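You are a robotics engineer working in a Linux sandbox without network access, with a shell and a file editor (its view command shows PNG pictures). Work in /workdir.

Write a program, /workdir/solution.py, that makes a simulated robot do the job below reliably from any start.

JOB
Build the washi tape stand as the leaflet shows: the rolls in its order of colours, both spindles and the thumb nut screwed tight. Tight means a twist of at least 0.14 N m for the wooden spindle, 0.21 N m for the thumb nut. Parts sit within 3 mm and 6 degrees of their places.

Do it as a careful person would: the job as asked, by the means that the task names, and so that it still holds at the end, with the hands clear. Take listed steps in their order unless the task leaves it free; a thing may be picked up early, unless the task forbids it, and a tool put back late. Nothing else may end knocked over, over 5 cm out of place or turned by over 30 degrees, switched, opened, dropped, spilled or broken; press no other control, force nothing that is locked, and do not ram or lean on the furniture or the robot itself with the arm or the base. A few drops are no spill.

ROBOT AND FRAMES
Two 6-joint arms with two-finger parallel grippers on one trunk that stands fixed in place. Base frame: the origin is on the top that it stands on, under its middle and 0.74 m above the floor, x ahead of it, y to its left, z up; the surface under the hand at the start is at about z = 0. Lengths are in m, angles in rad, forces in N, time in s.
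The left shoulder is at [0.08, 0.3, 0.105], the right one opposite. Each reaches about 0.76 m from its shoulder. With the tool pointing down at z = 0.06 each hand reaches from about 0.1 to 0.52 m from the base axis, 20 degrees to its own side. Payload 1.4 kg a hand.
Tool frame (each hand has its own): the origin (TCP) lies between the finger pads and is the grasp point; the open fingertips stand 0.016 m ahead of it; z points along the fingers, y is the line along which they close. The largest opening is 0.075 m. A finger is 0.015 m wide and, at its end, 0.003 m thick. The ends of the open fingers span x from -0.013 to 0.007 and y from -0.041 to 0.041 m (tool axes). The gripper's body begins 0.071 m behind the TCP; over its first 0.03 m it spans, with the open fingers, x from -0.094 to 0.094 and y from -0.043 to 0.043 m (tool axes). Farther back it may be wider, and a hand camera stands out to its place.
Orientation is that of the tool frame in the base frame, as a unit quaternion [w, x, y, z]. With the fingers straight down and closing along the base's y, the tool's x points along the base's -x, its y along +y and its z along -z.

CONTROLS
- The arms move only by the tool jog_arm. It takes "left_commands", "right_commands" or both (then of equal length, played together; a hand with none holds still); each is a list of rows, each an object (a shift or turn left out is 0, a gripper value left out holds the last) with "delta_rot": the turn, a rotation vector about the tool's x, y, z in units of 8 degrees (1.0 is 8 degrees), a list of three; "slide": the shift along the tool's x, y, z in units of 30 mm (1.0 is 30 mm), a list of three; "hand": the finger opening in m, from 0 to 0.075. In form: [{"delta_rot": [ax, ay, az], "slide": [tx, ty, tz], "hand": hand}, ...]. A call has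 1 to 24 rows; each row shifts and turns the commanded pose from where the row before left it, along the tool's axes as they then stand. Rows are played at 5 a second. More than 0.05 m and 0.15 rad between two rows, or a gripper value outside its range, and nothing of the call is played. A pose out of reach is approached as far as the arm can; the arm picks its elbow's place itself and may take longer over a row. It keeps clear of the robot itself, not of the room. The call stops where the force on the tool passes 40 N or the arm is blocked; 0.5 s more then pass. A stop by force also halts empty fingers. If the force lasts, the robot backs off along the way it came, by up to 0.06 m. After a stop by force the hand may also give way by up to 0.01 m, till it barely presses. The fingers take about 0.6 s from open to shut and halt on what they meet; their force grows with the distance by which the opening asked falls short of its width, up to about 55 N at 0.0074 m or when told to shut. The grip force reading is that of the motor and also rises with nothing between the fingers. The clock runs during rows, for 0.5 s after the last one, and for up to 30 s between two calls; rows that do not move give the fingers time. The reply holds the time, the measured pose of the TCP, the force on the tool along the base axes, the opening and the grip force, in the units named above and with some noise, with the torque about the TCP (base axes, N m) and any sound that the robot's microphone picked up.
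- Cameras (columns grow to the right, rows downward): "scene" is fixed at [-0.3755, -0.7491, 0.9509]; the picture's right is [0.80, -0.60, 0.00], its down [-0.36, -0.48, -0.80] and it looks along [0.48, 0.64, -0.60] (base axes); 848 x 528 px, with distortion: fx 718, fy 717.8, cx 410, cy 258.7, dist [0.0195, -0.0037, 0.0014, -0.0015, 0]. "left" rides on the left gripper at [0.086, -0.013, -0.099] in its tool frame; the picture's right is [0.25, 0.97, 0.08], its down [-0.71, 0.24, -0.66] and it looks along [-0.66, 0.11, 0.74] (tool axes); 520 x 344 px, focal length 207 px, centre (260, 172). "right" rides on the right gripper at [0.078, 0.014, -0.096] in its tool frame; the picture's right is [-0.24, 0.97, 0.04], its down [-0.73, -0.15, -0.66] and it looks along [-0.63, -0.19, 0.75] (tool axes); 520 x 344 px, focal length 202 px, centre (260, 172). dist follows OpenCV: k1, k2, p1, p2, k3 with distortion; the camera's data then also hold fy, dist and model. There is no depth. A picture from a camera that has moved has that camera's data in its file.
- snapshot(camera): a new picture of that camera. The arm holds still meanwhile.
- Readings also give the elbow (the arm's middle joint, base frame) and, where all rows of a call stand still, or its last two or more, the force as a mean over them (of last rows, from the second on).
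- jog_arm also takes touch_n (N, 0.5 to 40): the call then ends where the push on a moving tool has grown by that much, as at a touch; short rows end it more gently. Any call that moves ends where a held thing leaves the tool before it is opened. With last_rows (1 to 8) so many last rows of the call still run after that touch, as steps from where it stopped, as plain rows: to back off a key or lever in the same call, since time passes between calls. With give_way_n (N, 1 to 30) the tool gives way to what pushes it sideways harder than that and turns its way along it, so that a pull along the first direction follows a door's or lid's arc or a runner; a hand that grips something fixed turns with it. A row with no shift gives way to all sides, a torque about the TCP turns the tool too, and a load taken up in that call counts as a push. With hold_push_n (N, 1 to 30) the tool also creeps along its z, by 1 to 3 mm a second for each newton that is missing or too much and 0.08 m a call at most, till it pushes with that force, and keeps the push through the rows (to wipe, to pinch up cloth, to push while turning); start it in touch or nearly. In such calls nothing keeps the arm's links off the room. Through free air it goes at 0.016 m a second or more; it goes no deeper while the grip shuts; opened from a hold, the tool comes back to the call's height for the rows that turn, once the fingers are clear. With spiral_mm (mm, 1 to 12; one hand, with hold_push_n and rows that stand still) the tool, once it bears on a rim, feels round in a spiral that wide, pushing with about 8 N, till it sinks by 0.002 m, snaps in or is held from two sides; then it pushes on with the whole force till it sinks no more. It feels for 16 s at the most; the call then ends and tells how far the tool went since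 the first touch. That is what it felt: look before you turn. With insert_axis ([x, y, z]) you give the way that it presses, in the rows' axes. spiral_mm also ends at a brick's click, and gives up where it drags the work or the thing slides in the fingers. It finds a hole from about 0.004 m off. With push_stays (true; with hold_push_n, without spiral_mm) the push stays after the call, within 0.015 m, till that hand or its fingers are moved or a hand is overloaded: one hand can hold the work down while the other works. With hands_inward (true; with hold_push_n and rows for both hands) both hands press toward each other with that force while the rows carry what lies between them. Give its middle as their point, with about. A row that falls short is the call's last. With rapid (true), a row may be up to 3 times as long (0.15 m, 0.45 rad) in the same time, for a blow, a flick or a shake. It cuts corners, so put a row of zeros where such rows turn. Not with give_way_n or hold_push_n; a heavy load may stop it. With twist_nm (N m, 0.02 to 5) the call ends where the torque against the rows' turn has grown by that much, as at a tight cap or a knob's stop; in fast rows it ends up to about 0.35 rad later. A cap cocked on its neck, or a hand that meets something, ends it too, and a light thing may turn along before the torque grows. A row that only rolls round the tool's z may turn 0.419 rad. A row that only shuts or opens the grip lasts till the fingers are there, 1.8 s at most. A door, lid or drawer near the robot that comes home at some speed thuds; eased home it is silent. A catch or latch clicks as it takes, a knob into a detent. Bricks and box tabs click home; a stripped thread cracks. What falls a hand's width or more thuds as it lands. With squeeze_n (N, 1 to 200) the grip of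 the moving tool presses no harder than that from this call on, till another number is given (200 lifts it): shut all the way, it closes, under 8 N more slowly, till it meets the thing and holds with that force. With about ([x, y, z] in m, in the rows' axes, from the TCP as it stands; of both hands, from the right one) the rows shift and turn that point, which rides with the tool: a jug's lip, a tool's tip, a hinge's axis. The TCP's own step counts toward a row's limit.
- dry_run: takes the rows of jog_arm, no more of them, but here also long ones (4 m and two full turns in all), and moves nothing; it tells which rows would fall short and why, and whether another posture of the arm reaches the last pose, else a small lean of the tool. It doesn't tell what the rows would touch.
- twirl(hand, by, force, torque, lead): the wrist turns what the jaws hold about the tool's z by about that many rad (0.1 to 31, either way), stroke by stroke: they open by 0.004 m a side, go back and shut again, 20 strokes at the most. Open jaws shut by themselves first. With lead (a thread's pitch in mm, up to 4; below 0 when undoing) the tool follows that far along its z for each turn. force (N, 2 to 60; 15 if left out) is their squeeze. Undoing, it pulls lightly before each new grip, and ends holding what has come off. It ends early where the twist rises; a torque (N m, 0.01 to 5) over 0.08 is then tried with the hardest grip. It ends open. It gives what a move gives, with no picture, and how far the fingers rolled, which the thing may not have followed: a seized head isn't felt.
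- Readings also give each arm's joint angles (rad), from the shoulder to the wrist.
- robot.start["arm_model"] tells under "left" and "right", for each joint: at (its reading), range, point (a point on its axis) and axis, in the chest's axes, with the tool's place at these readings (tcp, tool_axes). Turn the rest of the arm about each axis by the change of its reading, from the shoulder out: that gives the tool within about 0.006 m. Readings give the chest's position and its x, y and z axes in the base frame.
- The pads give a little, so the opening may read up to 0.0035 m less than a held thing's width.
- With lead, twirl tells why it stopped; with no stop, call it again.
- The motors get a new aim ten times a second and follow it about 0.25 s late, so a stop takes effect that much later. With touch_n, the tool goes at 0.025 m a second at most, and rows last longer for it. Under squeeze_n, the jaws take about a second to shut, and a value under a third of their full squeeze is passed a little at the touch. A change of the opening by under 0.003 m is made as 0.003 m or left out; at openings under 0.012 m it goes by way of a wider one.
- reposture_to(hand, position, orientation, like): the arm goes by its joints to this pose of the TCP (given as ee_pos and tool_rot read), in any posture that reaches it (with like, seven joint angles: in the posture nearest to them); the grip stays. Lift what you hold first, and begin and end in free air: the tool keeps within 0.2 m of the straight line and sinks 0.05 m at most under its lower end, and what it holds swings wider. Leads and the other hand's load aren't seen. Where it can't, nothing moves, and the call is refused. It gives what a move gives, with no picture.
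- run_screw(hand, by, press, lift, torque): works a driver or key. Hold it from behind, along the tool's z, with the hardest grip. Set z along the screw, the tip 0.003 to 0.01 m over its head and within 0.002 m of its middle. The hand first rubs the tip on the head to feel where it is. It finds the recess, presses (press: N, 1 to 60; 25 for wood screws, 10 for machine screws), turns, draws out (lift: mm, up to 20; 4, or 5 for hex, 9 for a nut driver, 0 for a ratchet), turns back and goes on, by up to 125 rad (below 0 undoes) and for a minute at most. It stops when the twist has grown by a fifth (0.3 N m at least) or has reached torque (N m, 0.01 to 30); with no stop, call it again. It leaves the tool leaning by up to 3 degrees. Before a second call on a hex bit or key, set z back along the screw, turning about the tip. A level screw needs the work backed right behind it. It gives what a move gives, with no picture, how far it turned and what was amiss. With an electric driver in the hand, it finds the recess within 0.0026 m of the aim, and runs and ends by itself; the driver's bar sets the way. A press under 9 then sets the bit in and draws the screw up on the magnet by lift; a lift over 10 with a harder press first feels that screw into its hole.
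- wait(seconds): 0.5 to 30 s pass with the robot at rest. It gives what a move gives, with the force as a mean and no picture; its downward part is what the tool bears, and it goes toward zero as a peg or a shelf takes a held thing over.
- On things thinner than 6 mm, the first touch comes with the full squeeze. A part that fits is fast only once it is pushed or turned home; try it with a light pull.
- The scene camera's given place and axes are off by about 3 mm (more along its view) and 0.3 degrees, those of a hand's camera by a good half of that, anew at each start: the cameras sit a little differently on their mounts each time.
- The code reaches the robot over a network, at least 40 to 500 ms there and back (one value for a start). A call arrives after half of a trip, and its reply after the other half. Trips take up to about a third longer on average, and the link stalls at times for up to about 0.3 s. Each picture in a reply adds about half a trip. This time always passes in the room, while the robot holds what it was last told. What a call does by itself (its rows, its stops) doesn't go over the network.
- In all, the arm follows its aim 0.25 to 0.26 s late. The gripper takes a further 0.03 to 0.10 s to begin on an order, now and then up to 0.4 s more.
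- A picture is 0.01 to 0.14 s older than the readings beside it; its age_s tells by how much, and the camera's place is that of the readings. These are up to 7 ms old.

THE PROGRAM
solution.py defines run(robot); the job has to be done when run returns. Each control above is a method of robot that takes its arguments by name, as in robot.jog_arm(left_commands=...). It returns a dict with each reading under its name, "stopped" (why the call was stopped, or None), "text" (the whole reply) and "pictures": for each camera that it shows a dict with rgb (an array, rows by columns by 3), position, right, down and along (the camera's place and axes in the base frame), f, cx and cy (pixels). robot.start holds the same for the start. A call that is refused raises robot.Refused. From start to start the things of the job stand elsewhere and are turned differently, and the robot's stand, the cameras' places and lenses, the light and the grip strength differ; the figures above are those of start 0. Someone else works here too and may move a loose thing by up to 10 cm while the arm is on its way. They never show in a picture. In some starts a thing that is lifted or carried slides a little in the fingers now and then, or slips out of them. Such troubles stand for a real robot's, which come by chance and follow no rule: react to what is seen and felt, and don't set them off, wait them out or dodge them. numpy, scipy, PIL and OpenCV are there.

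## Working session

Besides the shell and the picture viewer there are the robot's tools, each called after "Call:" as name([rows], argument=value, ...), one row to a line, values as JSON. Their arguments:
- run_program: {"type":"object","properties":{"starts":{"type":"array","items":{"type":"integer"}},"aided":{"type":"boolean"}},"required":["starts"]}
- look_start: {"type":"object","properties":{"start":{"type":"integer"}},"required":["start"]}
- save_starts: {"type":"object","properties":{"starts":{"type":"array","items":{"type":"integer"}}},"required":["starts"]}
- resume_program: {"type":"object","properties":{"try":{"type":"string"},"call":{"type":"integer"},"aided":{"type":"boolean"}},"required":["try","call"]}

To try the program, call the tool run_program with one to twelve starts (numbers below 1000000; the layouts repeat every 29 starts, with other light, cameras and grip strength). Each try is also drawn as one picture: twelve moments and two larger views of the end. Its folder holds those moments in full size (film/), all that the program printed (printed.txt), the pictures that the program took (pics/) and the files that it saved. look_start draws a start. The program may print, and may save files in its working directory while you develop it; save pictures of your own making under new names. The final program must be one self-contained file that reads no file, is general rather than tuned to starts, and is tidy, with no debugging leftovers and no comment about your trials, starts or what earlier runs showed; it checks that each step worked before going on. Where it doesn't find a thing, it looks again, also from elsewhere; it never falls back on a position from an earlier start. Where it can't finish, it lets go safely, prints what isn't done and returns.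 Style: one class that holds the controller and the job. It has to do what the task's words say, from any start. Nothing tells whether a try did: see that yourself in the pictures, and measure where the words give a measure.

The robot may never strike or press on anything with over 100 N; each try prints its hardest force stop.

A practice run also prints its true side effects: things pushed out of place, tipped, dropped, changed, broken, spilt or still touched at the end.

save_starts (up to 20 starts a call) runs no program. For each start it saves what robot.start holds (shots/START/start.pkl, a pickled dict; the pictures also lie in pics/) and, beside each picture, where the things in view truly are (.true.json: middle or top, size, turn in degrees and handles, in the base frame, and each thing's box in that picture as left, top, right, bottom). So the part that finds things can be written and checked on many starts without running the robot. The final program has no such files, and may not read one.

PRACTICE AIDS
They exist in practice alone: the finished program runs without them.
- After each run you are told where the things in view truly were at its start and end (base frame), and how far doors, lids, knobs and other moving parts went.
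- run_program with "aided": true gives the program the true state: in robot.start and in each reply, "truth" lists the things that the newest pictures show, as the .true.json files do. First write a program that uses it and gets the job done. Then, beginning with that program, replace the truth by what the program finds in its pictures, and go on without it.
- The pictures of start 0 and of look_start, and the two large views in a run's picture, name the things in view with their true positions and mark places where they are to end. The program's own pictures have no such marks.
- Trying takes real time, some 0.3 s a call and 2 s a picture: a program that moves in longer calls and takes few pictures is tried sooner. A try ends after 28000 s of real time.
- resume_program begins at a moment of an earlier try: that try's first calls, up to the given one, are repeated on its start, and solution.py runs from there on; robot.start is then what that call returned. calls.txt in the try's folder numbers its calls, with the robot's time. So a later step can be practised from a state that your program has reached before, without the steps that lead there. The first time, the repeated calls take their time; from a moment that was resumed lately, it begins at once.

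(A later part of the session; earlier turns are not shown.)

```bash
cd /workdir && cat src/a_head.py src/b_ctrl.py
```

```text
"""Builds the washi tape stand of the leaflet.

The parts are found by fitting their outlines to the pictures. One Kalman filter holds the parts' poses together with
the errors of the arms' readings and of the cameras' mounts, so that every picture also calibrates the robot.
All poses are in the table frame: the base frame, shifted so that the table top is z = 0.
"""
from contextlib import contextmanager
from types import SimpleNamespace as Record

import cv2
import numpy as np
from scipy.spatial.transform import Rotation

# The kit, in metres.
PLATE_HALF = (0.080, 0.035)
PLATE_TOP = 0.018
LABEL_HALF = 0.030
ROD_TOP = 0.1015
STUD_TOP = 0.027
STUD_OFFSET = 0.048
SPINDLE_RADIUS = 0.014
SPINDLE_SHOULDER = 0.064
SPINDLE_LENGTH = 0.073
TUBE_RADIUS = 0.007
TUBE_LENGTH = 0.0645
ROLL_RADIUS = 0.022
ROLL_HEIGHT = 0.015
BAR_HALF = (0.065, 0.014)
BAR_HEIGHT = 0.010
NUT_RADIUS = 0.0136
NUT_HEIGHT = 0.014
THREAD_PITCH = 0.0008
THREAD_LENGTH = 0.006
SPINDLE_TWIST = 0.14
NUT_TWIST = 0.21

# The leaflet's rolls from the bottom up, as (left, right) for someone who faces the label on the base.
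ROLL_LAYERS = (("red", "teal"), ("orange", "blue"), ("yellow", "purple"), ("green", "pink"))
# Hues in degrees, in a picture that is balanced so that the table is grey.
HUES = {"red": 3, "orange": 26, "yellow": 52, "green": 124, "teal": 182, "blue": 227, "purple": 273, "pink": 337,
        "wood": 35, "brass": 43}

# The part of the table that is mapped, and how near the leaflets behind the kit are taken to stand until they are seen.
CELL = 0.004
TABLE = np.mgrid[-0.04:0.68:CELL, -0.36:0.68:CELL, 0:1][..., 0].transpose(1, 2, 0)
NEAREST_WALL = 0.41
CLUTTER_HEIGHT = 0.04

GAMMA = 1.6
UP = np.array([0.0, 0.0, 1.0])
TOOL_DOWN = np.diag([-1.0, 1.0, -1.0])
FINGERTIP = 0.016
FULL_OPENING = 0.075
# The point between the pads, in the tool frame, that is put on a part's axis.
PINCH = np.array([-0.001, 0.0, 0.009])
# For each kind of part: its width in the jaws, how high up it is pinched, and how hard (N).
GRIPS = {"spindle": Record(width=0.028, height=0.050, squeeze=40), "tube": Record(width=0.014, height=0.040, squeeze=40),
         "roll": Record(width=0.044, height=0.0100, squeeze=20), "bar": Record(width=0.028, height=0.0085, squeeze=40),
         "nut": Record(width=0.0275, height=0.0100, squeeze=40)}
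# The angles between the tool and a part's axis that a grasp may have, and the turns about that axis.
TILTS = np.radians([way * tilt for tilt in (0, 7, 14, 21, 28, 35, 45, 52, 60, 70, 80, 90, 100, 115) for way in (1, -1)][1:])
TURN_STEP = np.pi / 12
# By how much each joint trails its aim through friction, and the play of the first joint (rad).
JOINT_LAG = np.array([0.004, 0.008, 0.01, 0.009, 0.007, 0.007])
SHOULDER_PLAY = 0.002

# An arm's share of the filter state, and the spread of each entry before anything has been seen.
OFFSET, STAND, MOUNT, FLEX, SLACK = slice(0, 6), slice(6, 12), slice(12, 18), slice(18, 24), slice(24, 30)
ARM_SPREAD = np.array([0.02, 0.02, 0.03, 0.05, 0.05, 0.08] + [0.01] * 3 + [0.015] * 3 + [0.002] * 3 + [0.004] * 3
                      + [1e-6, 0.001, 0.002, 0.006, 0.006, 0.008] + [0.001, 0.0007, 0.0007, 0.0015, 0.0015, 0.0015])
SCENE_SPREAD = np.array([0.004, 0.004, 0.008, 0.006, 0.006, 0.006])


def spin(vector):
    """The rotation matrix of a rotation vector."""
    return Rotation.from_rotvec(np.array(vector, float)).as_matrix()


def rotation_vector(matrix):
    return Rotation.from_matrix(matrix).as_rotvec()


def about(axis, angle):
    """Rotation matrices about the x, y or z axis, for one angle or an array of them."""
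    k = "xyz".index(axis)
    i, j = (k + 1) % 3, (k + 2) % 3
    matrix = np.zeros(np.shape(angle) + (3, 3))
    matrix[..., k, k] = 1
    matrix[..., i, i] = matrix[..., j, j] = np.cos(angle)
    matrix[..., j, i] = np.sin(angle)
    matrix[..., i, j] = -np.sin(angle)
    return matrix


def length(vectors):
    return np.sqrt(np.einsum("...i,...i", vectors, vectors))


def unit(vectors):
    return vectors / (length(vectors)[..., None] + 1e-12)


def wrap(angle):
    return (angle + np.pi) % (2 * np.pi) - np.pi


def heading(vector):
    return np.arctan2(vector[..., 1], vector[..., 0])


def align(a, b):
    """The shortest rotation that takes the unit vector a to b."""
    axis = np.cross(a, b)
    return spin(unit(axis) * np.arctan2(length(axis), a @ b))


def twists(origin, axes, point):
    """How `point` shifts and turns as a frame at `origin` shifts along and turns about its `axes` (6 x 6)."""
    return np.block([[axes, np.cross(axes.T, point - origin).T], [np.zeros((3, 3)), axes]])


def sweep(profile, half=(0.0, 0.0), at=0.0, marked=()):
    """Edge samples of the surface that a (radius, height) profile sweeps round an upright axis or a rectangle.

    A row holds the point, its stretch of the edge, the normals of the two faces that meet there, and the way in which
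    it gets darker across the edge. That last is set only at the `marked` corners of the profile, which show even
    where they are no part of the silhouette.
    """
    centres, angles = [], []
    corners = np.array([[1, 1], [-1, 1], [-1, -1], [1, -1], [1, 1]]) * half
    for k in range(4):
        for angle in np.linspace(0, np.pi / 2, 3 if half[0] else 12, endpoint=False):
            centres.append(corners[k])
            angles.append(k * np.pi / 2 + angle)
        for share in np.linspace(0, 1, int(length(corners[k + 1] - corners[k]) / 0.003), endpoint=False):
            centres.append(corners[k] + share * (corners[k + 1] - corners[k]))
            angles.append((k + 1) * np.pi / 2)
    centres = np.c_[centres, np.zeros(len(angles))] + [at, 0, 0]
    radial = np.c_[np.cos(angles), np.sin(angles), np.zeros(len(angles))]
    profile = np.array(profile, float)
    slopes = unit(np.diff(profile, axis=0))
    rings = [centres + r * radial + z * UP for r, z in profile]
    faces = [dz * radial - dr * UP for dr, dz in slopes]
    rows = []
    for i in range(1, len(profile) - 1):
        stretch = (np.roll(rings[i], -1, 0) - np.roll(rings[i], 1, 0)) / 2
        wall = faces[i] if abs(slopes[i, 1]) > abs(slopes[i - 1, 1]) else faces[i - 1]
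        rows.append(np.stack([rings[i], stretch, faces[i - 1], faces[i], unit(wall * [1, 1, 0]) * (i in marked)], 1))
    for i, face in enumerate(faces):
        count = int(np.ceil((profile[i + 1, 1] - profile[i, 1]) / 0.003)) if slopes[i, 1] > 0.1 else 0
        sides = unit(face + np.roll(face, 1, 0)), unit(face + np.roll(face, -1, 0))
        for k in range(count):
            stretch = (rings[i + 1] - rings[i]) / count
            rows.append(np.stack([rings[i] + (k + 0.5) * stretch, stretch, *sides, 0 * face], 1))
    return np.concatenate(rows)


def hole(radius, height, at=0.0):
    """The rim of a hole in a top face."""
    return sweep([(radius + 0.001, height), (radius, height), (0, height - 0.0001)], at=at, marked=[1])


def solid(low, high, radius, half=(0.0, 0.0), at=(0.0, 0.0), bore=-1.0):
    """An upright cylinder, ring or box."""
    return Record(low=low, high=high, radius=radius, half=np.array(half), at=np.array(at), bore=bore)


def distance_to(solids, points):
    """The signed distance from points to the nearest of some solids."""
    nearest = np.full(points.shape[:-1], np.inf)
    for body in solids:
        beyond = np.abs(points[..., :2] - body.at) - body.half
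        out = length(np.maximum(beyond, 0)) + np.minimum(np.maximum(beyond[..., 0], beyond[..., 1]), 0)
        side = np.maximum(out - body.radius, body.bore - out)
        end = np.maximum(body.low - points[..., 2], points[..., 2] - body.high)
        inside = np.minimum(np.maximum(side, end), 0)
        nearest = np.minimum(nearest, np.hypot(np.maximum(side, 0), np.maximum(end, 0)) + inside)
    return nearest


def shape(edges, solids):
    edges = np.concatenate(edges)
    height = max(body.high for body in solids)
    middle = UP * (edges[:, 0, 2].min() + edges[:, 0, 2].max()) / 2
    size = max(length(edges[:, 0] - middle).max(), height - middle[2])
    return Record(edges=edges, solids=solids, height=height, middle=middle, size=size)


def drum(radius, top, bottom=0.0, half=(0.0, 0.0), marked=(2,)):
    return sweep([(radius - 0.001, bottom), (radius, bottom), (radius, top), (radius - 0.001, top)], half, marked=marked)


def plate():
    """The edges of the base, without those that the pale label on one of its sides may blur."""
    edges = drum(0, PLATE_TOP - 0.0003, 0.0033, np.subtract(PLATE_HALF, 0.0003), marked=())
    return edges[(np.abs(edges[:, 0, 0]) > LABEL_HALF + 0.002) | (edges[:, 0, 2] > 0.01)]


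# Each part has its origin in the middle of its underside, as it sits in the finished stand.
SHAPES = {
    "base": shape([plate()],
                  [solid(0.003, PLATE_TOP, 0, PLATE_HALF), solid(0, ROD_TOP, 0.003),
                   solid(0, STUD_TOP, 0.003, at=(STUD_OFFSET, 0)), solid(0, STUD_TOP, 0.003, at=(-STUD_OFFSET, 0))]),
    "spindle": shape([sweep([(0.0035, 0.001), (0.0035, 0), (SPINDLE_RADIUS, 0), (SPINDLE_RADIUS, 0.060),
                             (0.011, SPINDLE_SHOULDER), (0.0035, SPINDLE_SHOULDER), (0.0035, 0.0715),
                             (0.002, SPINDLE_LENGTH), (0, SPINDLE_LENGTH)], marked=[1])],
                     [solid(0, 0.060, SPINDLE_RADIUS), solid(0, SPINDLE_SHOULDER, 0.011),
                      solid(0, SPINDLE_LENGTH, 0.0035)]),
    "tube": shape([drum(TUBE_RADIUS, TUBE_LENGTH), hole(0.003, TUBE_LENGTH)], [solid(0, TUBE_LENGTH, TUBE_RADIUS)]),
    "roll": shape([drum(ROLL_RADIUS, ROLL_HEIGHT), hole(0.0144, ROLL_HEIGHT)],
                  [solid(0, ROLL_HEIGHT, ROLL_RADIUS, bore=0.015)]),
    "bar": shape([drum(0, BAR_HEIGHT, half=BAR_HALF), hole(0.003, BAR_HEIGHT),
                  hole(0.0043, BAR_HEIGHT, STUD_OFFSET), hole(0.0043, BAR_HEIGHT, -STUD_OFFSET)],
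                 [solid(0, BAR_HEIGHT, 0, BAR_HALF)]),
    "nut": shape([drum(NUT_RADIUS, NUT_HEIGHT, 0.004), hole(0.0029, NUT_HEIGHT)], [solid(0, NUT_HEIGHT, NUT_RADIUS)]),
}


def finger_section(z):
    """A finger's thickness and how far it flares toward the tool's -x, at a place along the tool's z."""
    thickness = np.interp(z, [-0.045, -0.0075, FINGERTIP], [0.0255, 0.008, 0.003])
    flare = np.interp(z, [-0.055, -0.04, -0.02, 0, FINGERTIP], [0.09, 0.055, 0.03, 0.014, 0.005])
    return thickness, flare


def inside_gripper(points, gap, margin):
    """Whether points in the tool frame lie in the fingers or in the gripper's body."""
    x, y, z = points[..., 0], np.abs(points[..., 1]), points[..., 2]
    thickness, flare = finger_section(z)
    finger = (z < FINGERTIP + margin) & (y > gap / 2 - margin) & (y < gap / 2 + thickness + margin)
    body = (z < -0.057 + margin) & (y < 0.045 + margin)
    return (finger | body) & (x < 0.007 + margin) & (x > -flare - margin)


def gripper_hull(gap, side):
    """Balls that cover a gripper with its camera and wrist, as rows of (x, y, z, radius) in the tool frame."""
    balls = [(-0.044, 0, z, 0.05) for z in (-0.12, -0.16, -0.2)]
    balls += [(0.084 + u, -0.014 * side + y, -0.104 + u, 0.02) for u in (-0.03, -0.01, 0.01) for y in (-0.012, 0.012)]
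    balls += [(x, y, -0.064, 0.009) for x in np.linspace(-0.088, 0.004, 9) for y in np.linspace(-0.039, 0.039, 8)]
    for z in (FINGERTIP, 0.008, 0, -0.009, -0.018, -0.027, -0.036, -0.045, -0.054):
        thickness, flare = min(0.003 + 0.37 * (FINGERTIP - z), 0.026), 0.005 + 1.22 * (FINGERTIP - z)
        across = gap / 2 + np.linspace(0, thickness, 2 + (thickness > 0.012))
        balls += [(x, y, z, 0.04 * (FINGERTIP - z)) for x in np.linspace(-flare, 0.006, int(flare / 0.009) + 2)
                  for y in np.r_[across, -across]]
    return np.array(balls)


def project(view, points):
    """The pixels (column, row) at which a view shows points."""
    local = (points - view.p) @ view.R
    flat = local[..., :2] / np.maximum(local[..., 2:], 1e-3)
    if view.dist is not None:
        k1, k2, p1, p2, k3 = view.dist
        x, y = flat[..., 0], flat[..., 1]
        r2 = np.minimum(x * x + y * y, 2.0)
        gain = 1 + r2 * (k1 + r2 * (k2 + r2 * k3))
        flat = np.stack([x * gain + 2 * p1 * x * y + p2 * (r2 + 2 * x * x),
                         y * gain + p1 * (r2 + 2 * y * y) + 2 * p2 * x * y], -1)
    return flat * view.focal + view.centre


def cast(view, pixels, height):
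    """Where the rays through pixels meet a level plane."""
    flat = (pixels - view.centre) / view.focal
    for _ in range(1 if view.dist is None else 3):
        rays = np.concatenate([flat, np.ones_like(flat[..., :1])], -1) @ view.R.T
        flat = flat + (pixels - project(view, view.p + rays)) / view.focal
    return view.p + rays * (height - view.p[2]) / np.minimum(rays[..., 2:], -0.02)


def pixel_motion(view, points, origin):
    """How the pixels of points move as their body shifts, and turns about `origin` (n x 2 x 6)."""
    local = (points - view.p) @ view.R
    depth = np.maximum(local[:, 2], 1e-3)[:, None, None]
    shift = (view.R.T[:2] - local[:, :2, None] / depth * view.R.T[2]) * view.focal[:, None] / depth
    return np.concatenate([shift, np.cross((points - origin)[:, None], shift)], -1)


def in_frame(view, pixels, margin=3):
    return ((pixels > margin) & (pixels < np.array(view.image.shape[1::-1]) - 1 - margin)).all(-1)


def sample(image, pixels):
    """An image's values at a two-dimensional array of pixels."""
    return cv2.remap(image, np.clip(pixels, -9, 9999).astype(np.float32), None, cv2.INTER_LINEAR,
                     borderMode=cv2.BORDER_REPLICATE)


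def chroma(colours):
    """Colours as complex numbers whose angle is the hue; grey is zero."""
    return colours @ np.exp(2j * np.pi / 3 * np.arange(3)).astype(np.complex64)


def hue_error(tints, colour):
    """How many degrees the hues of some chroma values lie from a named colour."""
    return np.abs(np.degrees(np.angle(tints * np.exp(-1j * np.radians(HUES[colour])))))


class StandBuilder:
    """The robot's controller, its picture of the table, and the job."""

    def __init__(self, robot):
        self.robot = robot
        self.arms = {name: self._make_arm(name, k) for k, name in enumerate(("left", "right"))}
        self.left, self.right = self.arms.values()
        self.busy = self.left
        self.scene_slot = slice(2 * len(ARM_SPREAD), 2 * len(ARM_SPREAD) + 6)
        self.parts = []
        self.base = self._make_part("base", "base", None)
        self.rolls = {colour: self._make_part(f"{colour} roll", "roll", colour)
                      for layer in ROLL_LAYERS for colour in layer}
        self.bar = self._make_part("keeper bar", "bar", "wood")
        self.spindles = [self._make_part(f"spindle {k}", "spindle", "wood") for k in (1, 2)]
        self.tube = self._make_part("brass tube", "tube", "brass")
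        self.nut = self._make_part("thumb nut", "nut", "brass")
        self.errors = np.zeros(self.scene_slot.stop)
        self.covariance = np.zeros((self.parts[-1].slot.stop,) * 2)
        self._doubt_calibration()
        self.table_colour = {}
        self.fixtures = [solid(0, 0.07, 0.055), solid(0, 0.115, 0.038), solid(0, 0.2, 0.037, at=(-0.02, 0)),
                         solid(0, 0.6, 0.05, at=(-0.07, 0))]
        for arm in self.arms.values():
            self.fixtures += [solid(0, 0.13, 0.04, at=arm.origin[:2]), solid(0, 0.012, 0, (0.04, 0.108), arm.origin[:2])]
        self.floor = ROD_TOP + 0.015
        self.wall = np.full(TABLE.shape[1], NEAREST_WALL)
        self.bare = np.zeros(TABLE.shape[:2], bool)
        self.random = np.random.default_rng(0)
        self._read(robot.start)
        self.cameras = {name: self._describe_camera(arm) for name, arm in self.arms.items()}

    def _make_arm(self, name, index):
        """An arm's geometry, taken from the robot's model, and its changing state."""
        model = self.robot.start["arm_model"][name]
        joints = [0, 1, 3, 4, 5, 6]
        chest = np.array(self.robot.start["chest position"])
        q, points = np.array(model["at"])[joints], np.array(model["point"])[joints] + chest
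        side = 1 if name == "left" else -1
        links = np.diff(points, axis=0) @ about("z", -side * q[0])
        pitch = q[1] + q[2] + q[3]
        arm = Record(name=name, side=side, limits=np.array(model["range"])[joints],
                     origin=np.array([*points[0, :2], points[1, 2]]), shoulder=links[0, 0], upper=length(links[1]),
                     fore=length(links[2]), crook=q[1] + q[2] - np.arctan2(links[2, 0], links[2, 2]),
                     wrist=links[3] @ [np.sin(pitch), 0, np.cos(pitch)], tool=np.zeros(3),
                     slot=slice(index * len(ARM_SPREAD), (index + 1) * len(ARM_SPREAD)),
                     q=q, aim=None, moves=np.zeros(6), lag=JOINT_LAG, play=0.0, gap=FULL_OPENING, twist=0.0, held=None)
        wrist, axes = self._forward(arm, q)[:2]
        arm.tool = (model["tcp"] + chest - wrist) @ axes
        return arm

    def _make_part(self, name, kind, colour):
        """A part's pose (p, R) is given in the frame of its carrier: an arm, the base, or None for the table."""
        first = self.scene_slot.stop + 6 * len(self.parts)
        part = Record(name=name, kind=kind, colour=colour, shape=SHAPES[kind], slot=slice(first, first + 6),
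                      p=None, R=np.eye(3), carrier=None, misses=0)
        self.parts.append(part)
        return part

    # ---------------------------------------------------------------- kinematics

    @staticmethod
    def _forward(arm, q):
        """The tool's pose as the robot reads it, and each joint's point and axis, for joint angles q."""
        turret = about("z", -arm.side * q[..., 0])
        points = [arm.origin + 0 * turret[..., 0], arm.origin + arm.shoulder * turret[..., 0]]
        pitch = q[..., 1] + q[..., 2] + q[..., 3]
        for link, angle in ((arm.upper, q[..., 1]), (arm.fore, q[..., 1] + q[..., 2] - arm.crook), (arm.wrist, pitch)):
            points.append(points[-1] + link * (turret @ about("y", angle))[..., 2])
        pitched = turret @ about("y", pitch - np.pi)
        leaned = pitched @ about("x", arm.side * (q[..., 4] - np.pi / 2))
        R = leaned @ about("z", arm.side * q[..., 5]) @ TOOL_DOWN
        axes = [-arm.side * turret[..., 2], *[turret[..., 1]] * 3, arm.side * pitched[..., 0], arm.side * leaned[..., 2]]
        return points[-1] + R @ arm.tool, R, np.stack(points + points[-1:], -2), np.stack(axes, -2)

    @staticmethod
    def _inverse(arm, p, R):
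        """The joint angles for a tool pose as the robot reads it. Out of reach, the elbow is beyond its range."""
        wrist = p - R @ arm.tool - arm.origin
        azimuth = heading(wrist)
        local = about("z", -azimuth) @ R @ TOOL_DOWN
        pitch = np.pi + np.arctan2(local[..., 0, 2], local[..., 2, 2])
        lean = np.arcsin(np.clip(-local[..., 1, 2], -1, 1))
        roll = np.arctan2(local[..., 1, 0], local[..., 1, 1])
        out = length(wrist[..., :2]) - arm.shoulder - arm.wrist * np.sin(pitch)
        up = wrist[..., 2] - arm.wrist * np.cos(pitch)
        bend = np.arccos(np.clip((out ** 2 + up ** 2 - arm.upper ** 2 - arm.fore ** 2) / (2 * arm.upper * arm.fore),
                                 -1, 1))
        shoulder = np.arctan2(out, up) - np.arctan2(arm.fore * np.sin(bend), arm.upper + arm.fore * np.cos(bend))
        elbow = np.where(bend > 0.05, bend + arm.crook, -1.0)
        return np.stack([-arm.side * azimuth, shoulder, elbow, pitch - shoulder - elbow,
                         np.pi / 2 + arm.side * lean, arm.side * roll], -1)

    @staticmethod
    def _leeway(arm, q):
        """How far joint angles are from the nearest end of a range; negative beyond it."""
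        return np.minimum(q - arm.limits[:, 0], arm.limits[:, 1] - q).min(-1)

    def _gravity_load(self, arm, q):
        """Roughly the torque with which the arm's own weight bends each joint."""
        p, R, points, axes = self._forward(arm, q)
        links = (points[..., 1:4, :] + points[..., 2:5, :]) / 2
        centres = np.concatenate([links, points[..., 5:, :], (p + R @ [-0.045, 0, -0.09])[..., None, :]], -2)
        weights = 9.81 * np.triu(np.tile([1.5, 1.0, 0.5, 0.4, 0.7], (6, 1)), -1)
        levers = weights @ centres - weights.sum(1)[:, None] * points
        return axes[..., 1] * levers[..., 0] - axes[..., 0] * levers[..., 1]

    def _joint_errors(self, arm, q):
        errors = self.errors[arm.slot]
        return errors[OFFSET] + errors[SLACK] + errors[FLEX] * self._gravity_load(arm, q) + np.eye(6)[0] * arm.play

    def _true_arm(self, arm, q):
        """Like _forward, but where the arm truly is when its joints read q."""
        p, R, points, axes = self._forward(arm, q + self._joint_errors(arm, q))
        stand = self.errors[arm.slot][STAND]
        turn = spin(stand[3:])
        shift = arm.origin + stand[:3] - turn @ arm.origin
        return p @ turn.T + shift, turn @ R, points @ turn.T + shift, axes @ turn.T

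    def _tool(self, arm):
        return self._true_arm(arm, arm.q)[:2]

    def _joints_for(self, arm, p, R):
        """What the joints have to read for the tool to be truly at a pose."""
        stand = self.errors[arm.slot][STAND]
        turn = spin(stand[3:])
        q = self._inverse(arm, (p - arm.origin - stand[:3]) @ turn + arm.origin, turn.T @ R)
        return q - self._joint_errors(arm, q - self._joint_errors(arm, q))

    # ---------------------------------------------------------------- the filter

    def _doubt_calibration(self):
        spread = np.concatenate([ARM_SPREAD, ARM_SPREAD, SCENE_SPREAD])
        self._set_doubt(slice(0, len(spread)), np.diag(spread ** 2))

    def _set_doubt(self, slot, covariance):
        self.covariance[slot] = 0
        self.covariance[:, slot] = 0
        self.covariance[slot, slot] = covariance

    def _add_doubt(self, part, spread):
        self.covariance[part.slot, part.slot] += np.diag(np.square(spread))

    def _is_arm(self, carrier):
        return carrier is self.left or carrier is self.right

    def _frame(self, carrier):
        """The pose of an arm's tool, of a part, or of the table (None)."""
        if carrier is None:
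            return np.zeros(3), np.eye(3)
        if self._is_arm(carrier):
            return self._tool(carrier)
        p, R = self._frame(carrier.carrier)
        return p + R @ carrier.p, R @ carrier.R

    def _frame_motion(self, carrier, point):
        """How a point that is fixed in a carrier's frame shifts and turns with the filter's state."""
        if carrier is None:
            return np.zeros((6, len(self.covariance)))
        if not self._is_arm(carrier):
            motion = self._frame_motion(carrier.carrier, point)
            motion[:, carrier.slot] = twists(self._frame(carrier)[0], self._frame(carrier.carrier)[1], point)
            return motion
        points, axes = self._true_arm(carrier, carrier.q)[2:]
        joints = np.vstack([np.cross(axes, point - points).T, axes.T])
        motion = self._frame_motion(None, point)
        own = motion[:, carrier.slot]
        own[:, OFFSET] = own[:, SLACK] = joints
        own[:, FLEX] = joints * self._gravity_load(carrier, carrier.q)
        own[:, STAND] = twists(carrier.origin, np.eye(3), point)
        return motion

    def _relative_motion(self, view, part, point):
        """How a point of a part (or of the table) moves against a view's camera with the filter's state."""
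        motion = self._frame_motion(part, point) - self._frame_motion(view.arm, point)
        own = motion[:, view.arm.slot][:, MOUNT] if view.arm else motion[:, self.scene_slot]
        own -= twists(view.p, view.R, point)
        return motion

    def _place_camera(self, view):
        error = self.errors[view.arm.slot][MOUNT] if view.arm else self.errors[self.scene_slot]
        p, R = self._frame(view.arm)
        view.p = p + R @ (view.mount_p + view.mount_R @ error[:3])
        view.R = R @ view.mount_R @ spin(error[3:])

    def _learn(self, motion, information, pull):
        """The Kalman update for a measurement of `motion @ state`, given in information form."""
        cross = self.covariance @ motion.T
        gain = cross @ np.linalg.inv(np.eye(len(motion)) + information @ motion @ cross)
        change = gain @ pull
        self.covariance -= gain @ information @ cross.T
        self.covariance = (self.covariance + self.covariance.T) / 2
        self.errors += change[:len(self.errors)]
        for part in self._known_parts():
            part.p = part.p + change[part.slot][:3]
            part.R = spin(change[part.slot][3:]) @ part.R

    def _loosen(self, arm, travel):
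        """The slack in the joints is forgotten as the arm moves on."""
        slot = slice(arm.slot.start + SLACK.start, arm.slot.stop)
        kept = np.exp(-travel / 0.05)
        self.errors[slot] *= kept
        self.covariance[slot] *= kept
        self.covariance[:, slot] *= kept
        self.covariance[slot, slot] += np.diag((1 - kept ** 2) * ARM_SPREAD[SLACK] ** 2)

    def _known_parts(self):
        return [part for part in self.parts if part.p is not None and (part.carrier is not self.base or self.base.p is not None)]

    def _hand_over(self, part, carrier):
        """Let a part ride with another carrier from now on, at the place where it is."""
        p, R = self._frame(part)
        origin, axes = self._frame(carrier)
        change = np.eye(len(self.covariance))
        change[part.slot] = twists(p, axes, p).T @ (self._frame_motion(part, p) - self._frame_motion(carrier, p))
        self.covariance = change @ self.covariance @ change.T
        part.p, part.R, part.carrier = (p - origin) @ axes, axes.T @ R, carrier

    @staticmethod
    def _resting_doubt(kind, R, shift, turn):
        """The covariance of a part that rests on the table; a round part's turn about its own axis is left out."""
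        round_upright = kind not in ("base", "bar") and abs(R[2, 2]) > 0.7
        return np.diag(np.square([shift, shift, 0.0002, 0.002, 0.002, 0.002 if round_upright else turn]))

    def _rest(self, part, p, R, shift=0.02, turn=0.1):
        """Take a part to rest on the table near a pose."""
        part.p, part.R, part.carrier = p, R, None
        self._set_doubt(part.slot, self._resting_doubt(part.kind, R, shift, turn))

    # ---------------------------------------------------------------- the controls

    def _read(self, reply):
        for name, arm in self.arms.items():
            w, x, y, z = reply[f"{name}_tool_rot"]
            q = self._inverse(arm, np.array(reply[f"{name}_ee_pos"]), Rotation.from_quat([x, y, z, w]).as_matrix())
            self._loosen(arm, np.abs(q - arm.q).max())
            arm.play = np.clip(arm.play + arm.q[0] - q[0], -SHOULDER_PLAY, SHOULDER_PLAY)
            arm.q, arm.gap = q, reply[f"{name}_finger_gap"]
            arm.twist = reply[f"{name}_moment"][2]
            arm.force = np.array(reply[f"{name}_wrist_force"]) #D
        return reply

    def _jog(self, arm, rows, **options):
        """Play rows on one arm. Like every setback, a stop or a lost part raises a RuntimeError."""
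        for first in range(0, len(rows), 24):
            reply = self._read(self.robot.jog_arm(**{f"{arm.name}_commands": rows[first:first + 24]}, **options))
            if reply["stopped"]:
                arm.aim, arm.moves = None, np.zeros(6)
                raise RuntimeError(f"the {arm.name} arm was stopped: {reply['stopped']}")

    def _follow(self, arm, path, opening=None, pace=0.045, free=True, **options):
        """Go through joint angles, aiming beyond each by as much as the joints' friction will hold them back.

        The rows are steps from the last aim, which is kept track of. Moves through `free` air refine it and the friction.
        """
        last = arm.q
        aims = [arm.q if arm.aim is None else arm.aim]
        for q in path:
            sense = np.sign(q - last) * (np.abs(q - last) > 0.0008)
            aim = np.clip(q + sense * arm.lag, *arm.limits.T)
            p, R = self._forward(arm, np.linspace(aims[-1], aim, 9))[:2]
            turn = length(rotation_vector(R[1:] @ R[:-1].transpose(0, 2, 1))).max()
            count = int(8 * max(length(np.diff(p, axis=0)).max() / pace, turn / (0.3 if options.get('rapid') else 0.14))) + 1
            aims.extend(np.linspace(aims[-1], aim, count + 1)[1:])
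            last = q
        p, R = self._forward(arm, np.array(aims))[:2]
        rows = [{"slide": ((p[k + 1] - p[k]) @ R[k] / 0.03).tolist(),
                 "delta_rot": (rotation_vector(R[k].T @ R[k + 1]) / np.radians(8)).tolist()}
                for k in range(len(aims) - 1)]
        if opening is not None:
            rows[0]["hand"] = float(opening)
        self._jog(arm, rows, **options)
        arm.aim = aims[-1]
        if free:
            miss = np.clip(arm.q - last, -0.03, 0.03) * np.abs(sense)
            arm.moves += np.abs(sense)
            arm.aim = arm.aim + miss * np.maximum(1 / (arm.moves + 0.5), 0.2)
            arm.lag = np.clip(arm.lag - 0.06 * sense * miss * (arm.moves > 2), 0.4 * JOINT_LAG, 2 * JOINT_LAG)
```

```bash
cd /workdir && cat src/c_see.py src/d_find.py
```

```text
    # ---------------------------------------------------------------- seeing

    def _make_view(self, camera, picture):
        """A picture with its camera, in colours that make the table a neutral grey of brightness 1."""
        arm = self.arms.get(camera)
        p, R = self._forward(arm, arm.q)[:2] if arm else self._frame(None)
        axes = Rotation.from_matrix(np.c_[picture["right"], picture["down"], picture["along"]]).as_matrix()
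        view = Record(arm=arm, mount_p=(picture["position"] - p) @ R, mount_R=R.T @ axes, dist=picture.get("dist"),
                      focal=np.array([picture["f"], picture.get("fy", picture["f"])]),
                      centre=np.array([picture["cx"], picture["cy"]]) - 0.5, figures={}, seen={},
                      posture=arm and (arm.q, arm.play), gap=arm and arm.gap, limbs=self._limbs(),
                      image=cv2.GaussianBlur(np.float32(picture["rgb"]) ** GAMMA, (0, 0), 0.6) ** (1 / GAMMA))
        self._place_camera(view)
        pixels = np.mgrid[0:view.image.shape[1]:6, 0:view.image.shape[0]:6].reshape(2, -1).T
        spots = cast(view, pixels, 0)
        on_table = (np.abs(spots[:, :2] - [0.22, 0.05]) < [0.22, 0.33]).all(1)
        on_table[on_table] = ~self._behind_robot(view, spots[on_table])
        if on_table.sum() > 400 or camera not in self.table_colour:
            colours = view.image[pixels[:, 1], pixels[:, 0]][on_table if on_table.sum() > 50 else slice(None)]
            self.table_colour[camera] = np.median(colours[colours.sum(1) >= np.percentile(colours.sum(1), 40)], 0)
        view.image /= self.table_colour[camera]
        view.tints = chroma(view.image)
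        view.glare = cv2.GaussianBlur(np.float32(picture["rgb"].max(2) > 244), (0, 0), 0.8)
        return view

    def _limbs(self):
        """Points along the trunk and the arms."""
        lines = [(0.05 * UP, np.array([-0.2, 0, 0.6]))]
        for arm in self.arms.values():
            p, _, points = self._forward(arm, arm.q)[:3]
            lines += zip(points, [*points[1:], p])
        return np.concatenate([np.linspace(a, b, int(length(b - a) / 0.03) + 1) for a, b in lines])

    def _describe_camera(self, arm):
        """A hand's camera in its tool frame, with a mask of where in its picture the open fingers leave it clear."""
        camera = self._make_view(arm.name, self.robot.start["pictures"][arm.name])
        camera.p, camera.R, camera.gap = camera.mount_p, camera.mount_R, FULL_OPENING
        pixels = np.mgrid[0:camera.image.shape[1]:4, 0:camera.image.shape[0]:4].T
        rays = np.dstack([(pixels - camera.centre) / camera.focal, np.ones(pixels.shape[:2])]) @ camera.R.T
        clear = in_frame(camera, pixels) & ~self._behind_robot(camera, camera.p + rays.reshape(-1, 3)).reshape(rays.shape[:2])
        clear = cv2.resize(cv2.erode(np.float32(clear), np.ones((9, 9))), None, fx=4, fy=4)
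        return Record(p=camera.p, R=camera.R, dist=None, focal=camera.focal, centre=camera.centre, clear=clear)

    def _snapshot(self, camera):
        return self._make_view(camera, self.robot.snapshot(camera=camera)["pictures"][camera])

    @staticmethod
    def _figure(view, colour):
        """The picture in three channels: its brightness, how much it has of a colour, and where glare hides that."""
        if colour not in view.figures:
            tint = (view.tints * np.exp(-1j * np.radians(HUES.get(colour, 0)))).real
            view.figures[colour] = np.float32(np.dstack([view.image ** GAMMA @ np.float32([0.23, 0.48, 0.09]), tint, view.glare]))
        return view.figures[colour]

    @staticmethod
    def _behind_robot(view, points):
        if view.arm is None:
            return (length(np.cross(view.limbs - view.p, unit(points - view.p)[:, None])) < 0.05).any(1)
        rays = (points - view.p) @ view.R @ view.mount_R.T
        steps = np.arange(0.06, 0.2, 0.003)
        way = view.mount_p + unit(rays)[:, None] * steps[:, None]
        return (inside_gripper(way, view.gap, 0.002) & (steps < length(rays)[:, None])).any(1)

    def _hidden(self, view, points, bodies):
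        """Which points are hidden by the robot or by some parts, each given as (shape, p, R, margin)."""
        hidden = ~in_frame(view, project(view, points)) | ((points - view.p) @ view.R[:, 2] < 0.03)
        hidden[~hidden] = self._behind_robot(view, points[~hidden])
        steps = np.r_[0.0015:0.02:0.0015, 0.02:0.16:0.004]
        rays = unit(view.p - points)
        for body, p, R, margin in bodies:
            middle = p + R @ body.middle - points
            near = ~hidden & (length(middle) ** 2 - np.maximum(np.sum(middle * rays, 1), 0) ** 2 < (body.size + 0.002) ** 2)
            if near.any():
                way = (points[near, None] + rays[near, None] * steps[:, None] - p) @ R
                hidden[near] = (distance_to(body.solids, way) < np.minimum(0.1 * steps - 0.0006, margin)).any(1)
        return hidden

    def _bodies(self, without=None):
        return [(part.shape, *self._frame(part), 0.001) for part in self._known_parts() if part is not without]

    def _outline(self, view, part, p, R):
        """The edge samples that a view would show of a part at a pose, or None if they are too few to go by."""
        edges = part.shape.edges
        facing = np.einsum("nij,nj->ni", edges[:, 2:4], (view.p - p) @ R - edges[:, 0]) > 0
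        silhouette = facing[:, 0] != facing[:, 1]
        shown = silhouette | (facing[:, 0] & edges[:, 4].any(1))
        edges, silhouette = edges[shown] @ R.T, silhouette[shown]
        points = edges[:, 0] + p
        pixels = project(view, points)
        stretch = project(view, points + edges[:, 1]) - pixels
        outward = np.where(silhouette[:, None], edges[:, 2] + edges[:, 3], edges[:, 4])
        normals = unit(stretch[:, ::-1] * [1, -1])
        normals *= np.sign(np.sum(normals * (project(view, points + 1e-4 * outward) - pixels), 1))[:, None]
        weights = np.minimum(length(stretch) / 2.5, 1) * np.where(silhouette, 1, 0.6)
        free = ~self._hidden(view, points, self._bodies(part) + [(part.shape, p, R, -0.0004)])
        extent, share = weights[free].sum(), weights[free].sum() / (weights.sum() + 1e-9)
        if share < 0.25 or extent < 9:
            return None
        return Record(points=(points[free] - p) @ R, pixels=pixels[free], normals=normals[free], weights=weights[free],
                      silhouette=silhouette[free], extent=extent, share=share)

    @staticmethod
    def _contrast(part, outline, step):
        """How much a step in the figure, from inside to outside, looks like the edge expected at each sample."""
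        light, tint = step[..., 0], np.maximum(step[..., 1], 0.3 * step[..., 2] - 0.003)
        return np.where(outline.silhouette, np.minimum(np.hypot(light, tint), 5 * tint) if part.colour else -light,
                        np.abs(light) if part.colour == "brass" else light)

    def _best_shift(self, figure, part, outline, covariance):
        """The shift in the picture, within its covariance, that puts most of an outline on edges."""
        reach = int(min(3 * np.sqrt(np.linalg.eigvalsh(covariance)[1]), 50))
        if reach < 2:
            return np.zeros(2)
        shifts = np.mgrid[-reach:reach + 1, -reach:reach + 1].reshape(2, -1).T
        oddness = np.sum(shifts @ np.linalg.inv(covariance + np.eye(2)) * shifts, 1)
        shifts, oddness = shifts[oddness < 10], oddness[oddness < 10]
        pixels = outline.pixels + shifts[:, None]
        step = sample(figure, pixels - outline.normals) - sample(figure, pixels + outline.normals)
        merit = np.tanh(np.maximum(self._contrast(part, outline, step), 0) / 0.2) @ outline.weights / outline.extent
        return shifts[np.argmax(merit - 0.01 * oddness)]

    def _find_edges(self, figure, part, outline, reach):
        """For each sample of an outline, how far along its normal the clearest edge lies, and its contrast."""
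        offsets = np.arange(-reach - 1.25, reach + 1.3, 0.5)
        profile = sample(figure, outline.pixels + outline.normals * offsets[:, None, None])
        drops, offsets = self._contrast(part, outline, profile[:-3] - profile[3:]).T, offsets[:-3] + 0.75
        peaks = (drops[:, 1:-1] >= drops[:, :-2]) & (drops[:, 1:-1] > drops[:, 2:])
        merit = peaks * np.minimum(drops[:, 1:-1], 0.25) * np.exp(-0.7 * (offsets[1:-1] / reach) ** 2)
        best, rows = merit.argmax(1) + 1, np.arange(len(drops))
        before, top, after = drops[rows, best - 1], drops[rows, best], drops[rows, best + 1]
        between = np.clip(0.25 * (after - before) / np.maximum(2 * top - before - after, 1e-6), -0.25, 0.25)
        return offsets[best] + between, np.where(merit.max(1) > 0, top, 0)

    def _fit(self, view, part, p, R, doubt):
        """Fit a part's outline to a view, from a pose that is known with the covariance `doubt`.

        Gives None if too little of the part is in sight. Else it gives the fitted pose, the share of the outline that
        lies on edges of the part's colour (score), and the measurement in information form.
        """
        outline = self._outline(view, part, p, R)
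        if outline is None:
            return None
        figure = self._figure(view, part.colour)
        centre = pixel_motion(view, p + outline.points.mean(0, keepdims=True) @ R.T, p)[0]
        spread = centre @ doubt @ centre.T
        shift = self._best_shift(figure, part, outline, spread)
        change = doubt @ centre.T @ np.linalg.solve(spread + 0.1 * np.eye(2), shift)
        if length(shift) > 1.5:
            outline = self._outline(view, part, p + change[:3], spin(change[3:]) @ R)
            if outline is None:
                return None
        for reach in (3.0, 2.0, 1.5):
            points = p + change[:3] + outline.points @ (spin(change[3:]) @ R).T
            outline.pixels = project(view, points)
            offsets, drops = self._find_edges(figure, part, outline, reach)
            found = drops > max(0.04, 0.2 * np.median(drops))
            slopes = np.einsum("ni,nij->nj", outline.normals, pixel_motion(view, points, p + change[:3]))
            targets = offsets + slopes @ change
            # More unknowns take up what many edges may have in common: a small shift, a swelling, a change of size.
            size = np.sum((outline.pixels - outline.pixels.mean(0)) * outline.normals, 1)
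            slopes = np.c_[slopes, 0.15 * outline.normals, 0.25 * outline.silhouette, 0.25 * ~outline.silhouette, 0.03 * size]
            misfit = offsets
            for _ in range(3):
                weights = outline.weights * found / (1 + (misfit / (0.3 * reach)) ** 2) / 0.35 ** 2
                full, pulls = slopes.T * weights @ slopes, slopes.T @ (weights * targets)
                common = np.linalg.inv(full[6:, 6:] + np.eye(5))
                information = full[:6, :6] - full[:6, 6:] @ common @ full[6:, :6]
                pull = pulls[:6] - full[:6, 6:] @ common @ pulls[6:]
                change = doubt @ np.linalg.solve(np.eye(6) + information @ doubt, pull)
                shared = common @ (pulls[6:] - full[6:, :6] @ change)
                misfit = targets - slopes @ np.r_[change, np.clip(shared, -2.5, 2.5)]
        good = found & (np.abs(misfit) < 0.8)
        score = outline.weights @ good / outline.extent
        if not good.any() or not self._has_colour(view, part, (outline.pixels - 1.5 * outline.normals)[good]):
            score = 0.0
        return Record(p=p + change[:3], R=spin(change[3:]) @ R, score=score, share=outline.share,
                      extent=outline.extent, information=information, pull=pull,
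                      dbg=(outline, good), #D
                      )

    @staticmethod
    def _has_colour(view, part, pixels):
        colours = sample(view.image, pixels[None])[sample(view.glare, pixels[None]) < 0.2]
        if len(colours) < 0.1 * len(pixels):
            return part.colour in ("brass", "wood")
        tints = chroma(colours)
        saturation = np.median(np.abs(tints) / (colours.max(1) + 0.05))
        if part.colour is None:
            return saturation < 0.2
        rivals = [hue_error(tints.mean(), colour) for layer in ROLL_LAYERS for colour in layer if part.kind == "roll"]
        return hue_error(tints.mean(), part.colour) <= min(rivals + [14 if part.colour == "wood" else 25]) and saturation > 0.1

    def _track(self, view, part):
        """Look for a part where it should be, and learn from it. Tells True, False, or None if it is out of sight."""
        p, R = self._frame(part)
        motion = self._relative_motion(view, part, p)
        fit = self._fit(view, part, p, R, motion @ self.covariance @ motion.T)
        view.seen[part.name] = None if fit is None else bool(fit.score > 0.6)
        if view.seen[part.name]:
            part.misses = 0
            self._learn(motion, fit.information, fit.pull)
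            self._place_camera(view)
        elif fit and fit.share > 0.8 and fit.score < 0.45:
            part.misses += 1
        if fit: view.scores = dict(getattr(view, "scores", {}), **{part.name: fit.score}) #D
        return view.seen[part.name]

    @staticmethod
    def _in_sight(view, p):
        return in_frame(view, project(view, p), -40) and length(p - view.p) / view.focal[0] < 0.003

    def _study(self, view, last=()):
        """Track the known parts in a view: the nearest ones first, and those whose place is in question last."""
        in_sight = []
        for part in self._known_parts():
            p = self._frame(part)[0]
            if self._in_sight(view, p):
                in_sight.append((any(part is other for other in last), length(p - view.p), len(in_sight), part))
        for *_, part in sorted(in_sight):
            self._track(view, part)
        return view


    # ---------------------------------------------------------------- finding parts

    def _patches(self, view, part):
        """The patches on the table that have a part's colour and about its size, as their middle pixel and heading."""
        brightness, tint = view.image @ np.full(3, 1 / 3, np.float32), self._figure(view, part.colour)[..., 1]
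        if part.colour:
            saturation = tint / (brightness + 0.2) * (tint > 0.93 * np.abs(view.tints))
            masks = [saturation > 0.12, saturation > 0.25]
        else:
            masks = [brightness < level for level in (0.35, 0.5, 0.62, 0.75)]
        for mask in masks:
            mask = cv2.morphologyEx(np.uint8(mask), cv2.MORPH_CLOSE if part.colour else cv2.MORPH_OPEN, np.ones((3, 3)))
            for contour in cv2.findContours(mask, cv2.RETR_LIST, cv2.CHAIN_APPROX_NONE)[0]:
                if len(contour) > 24 and cv2.contourArea(contour, True) < -50:
                    (x, y), sides, angle = cv2.minAreaRect(np.float32(cast(view, contour[:, 0], 0.01)[:, :2]))
                    size = max(sides) / (2 * part.shape.size)
                    if 0.5 < size < 2.2 and (TABLE[0, 0, :2] < (x, y)).all() and (TABLE[-1, -1, :2] > (x, y)).all():
                        yield np.array(cv2.minAreaRect(contour)[0]), np.radians(angle + 90 * (sides[1] > sides[0]))

    @staticmethod
    def _ways_to_rest(part, direction):
        """How a part may rest with its length in a direction: its orientation and the height of its middle."""
        ways = [(about("z", direction), part.shape.middle[2])]
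        if part.kind in ("spindle", "tube"):
            ways += [(about("z", direction) @ about("y", way * np.pi / 2), GRIPS[part.kind].width / 2) for way in (1, -1)]
        return ways

    def _is_taken(self, point, part):
        """Whether another part is known to be at a point."""
        for other in self._known_parts():
            p, R = self._frame(other)
            local = (point - p) @ R
            if other is not part and min(distance_to(other.shape.solids, local), length(local - other.shape.middle) - 0.01) < 0.006:
                return True
        return False

    def _evidence(self, part, p, R, views):
        """How strongly some views speak for a part resting at a pose; negative where they speak against it."""
        doubt = self._resting_doubt(part.kind, R, 0.002, 0.04)
        fits = [self._fit(view, part, p, R, doubt) for view in views if self._in_sight(view, p)]
        return sum(max(fit.score - 0.55, -0.4) * fit.share * min(fit.extent / 50, 1) for fit in fits if fit)

    def _find(self, part, views, needed):
        """Search views for a part that rests anywhere on the table. Tells whether there was the evidence needed."""
        part.p, part.carrier, part.misses = None, None, 0
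        candidates = []
        for view in views:
            for pixel, direction in self._patches(view, part):
                for R, height in self._ways_to_rest(part, direction):
                    middle = cast(view, pixel, height)
                    p = middle - R @ part.shape.middle
                    repeats = sum(length(fit.p - p) < 0.012 for _, fit, _ in candidates)
                    if repeats < 3 and not self._is_taken(middle * [1, 1, 0] + 0.005 * UP, part):
                        fit = self._fit(view, part, p, R, self._resting_doubt(part.kind, R, 0.004, 0.12))
                        if fit and fit.score > 0.65 and fit.share > 0.6:
                            candidates.append((self._evidence(part, fit.p, fit.R, views), fit, view))
        evidence, fit, view = max(candidates, key=lambda candidate: candidate[0], default=(0, None, None))
        self.debug = candidates #D
        if len(views) > 1: self.say('find', part.name, len(views), evidence, fit and fit.p * 1e3, fit and fit.R[:, 2]) #D
        if evidence < needed:
            return False
        self._rest(part, fit.p, fit.R, 0.05, 0.3)
        with self._recalled(view):
            self._learn(self._relative_motion(view, part, part.p), fit.information, np.zeros(6))
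        self.covariance[part.slot, part.slot] += self._resting_doubt(part.kind, part.R, 0.001, 0.02)
        return True

    @contextmanager
    def _recalled(self, view):
        """For a while, take an arm to be as it was when its camera took a view."""
        arm = view.arm or self.left
        present = arm.q, arm.play
        arm.q, arm.play = view.posture or present
        yield
        arm.q, arm.play = present

    def _read_label(self, views):
        """Turn the base's frame so that its label faces -y. Tells whether the views show on which side that is."""
        p, R = self._frame(self.base)
        along = np.linspace(-0.07, 0.07, 57)
        on_label, off_label = np.abs(along) < LABEL_HALF - 0.003, np.abs(along) > LABEL_HALF + 0.005
        vote = 0.0
        for view in views:
            side = np.sign((view.p - p) @ R[:, 1])
            points = p + np.c_[along, 0 * along + side * (PLATE_HALF[1] + 0.0005), 0 * along + 0.0105] @ R.T
            shown = ~self._hidden(view, points, self._bodies(self.base))
            if min(shown[on_label].sum(), shown[off_label].sum()) > 8:
                brightness = sample(view.image, project(view, points)[None])[0].mean(1)
                contrast = np.median(brightness[shown & on_label]) - np.median(brightness[shown & off_label])
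                ray = view.p - points.mean(0)
                height = 0.012 * view.focal[0] * abs(ray @ R[:, 1]) / (ray @ ray)
                vote += side * np.clip(height - 2.5, 0, 3) * np.clip(contrast / 0.07 - 1, -1, 2)
        if vote > 0:
            self.base.R = R @ about("z", np.pi)
        self.say('label', vote, np.degrees(heading(self.base.R[:, 0]))) #D
        return abs(vote) > 4

    def _map_table(self, views):
        """Find where the table is bare but for the kit, and from that where the leaflets stand."""
        seen, plain = np.zeros((2, *TABLE.shape[:2]))
        for view in views:
            pixels = project(view, TABLE)
            weight = (unit(view.p - TABLE)[..., 2] > 0.45) * in_frame(view, pixels) * view.focal[0] / length(TABLE - view.p)
            if view.arm:
                weight *= sample(self.cameras[view.arm.name].clear, pixels)
            else:
                weight *= [~self._behind_robot(view, row) for row in TABLE]
            smooth = cv2.GaussianBlur(view.image, (0, 0), 0.8)
            brightness = smooth.mean(2)
            rough = cv2.morphologyEx(brightness, cv2.MORPH_GRADIENT, np.ones((5, 5))) > 0.11 * brightness
            odd = rough | (np.abs(chroma(smooth)) > 0.09 * brightness) | (brightness < 0.5)
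            seen += weight
            plain += weight * sample(np.float32(~odd), pixels)
        bare = (plain > 0.5 * seen) | (self._room(TABLE) < 0.014)
        bare = cv2.morphologyEx(np.uint8(bare), cv2.MORPH_OPEN, cv2.getStructuringElement(cv2.MORPH_ELLIPSE, (7, 7)))
        regions = cv2.connectedComponents(bare)[1]
        self.bare = regions == np.bincount(regions[(self._room(TABLE) < 0.01) & (bare > 0)], minlength=1).argmax()
        far = TABLE[:, 0, 0] > NEAREST_WALL
        open_ahead = cv2.morphologyEx(np.uint8(self.bare), cv2.MORPH_CLOSE, np.ones((9, 9)))[far]
        y = TABLE[0, :, 1]
        on_table = cv2.erode(np.uint8(self.bare.sum(0) > 20), np.ones(9)).ravel() > 0
        self.wall = np.interp(y, y[on_table], NEAREST_WALL + CELL * np.cumprod(open_ahead, 0).sum(0)[on_table])

    def _room(self, points, without=None):
        """How far points on the table are from the nearest part."""
        return np.min([distance_to(body.solids, (points + 0.007 * UP - p) @ R) for body, p, R, _ in self._bodies(without)], 0)
```

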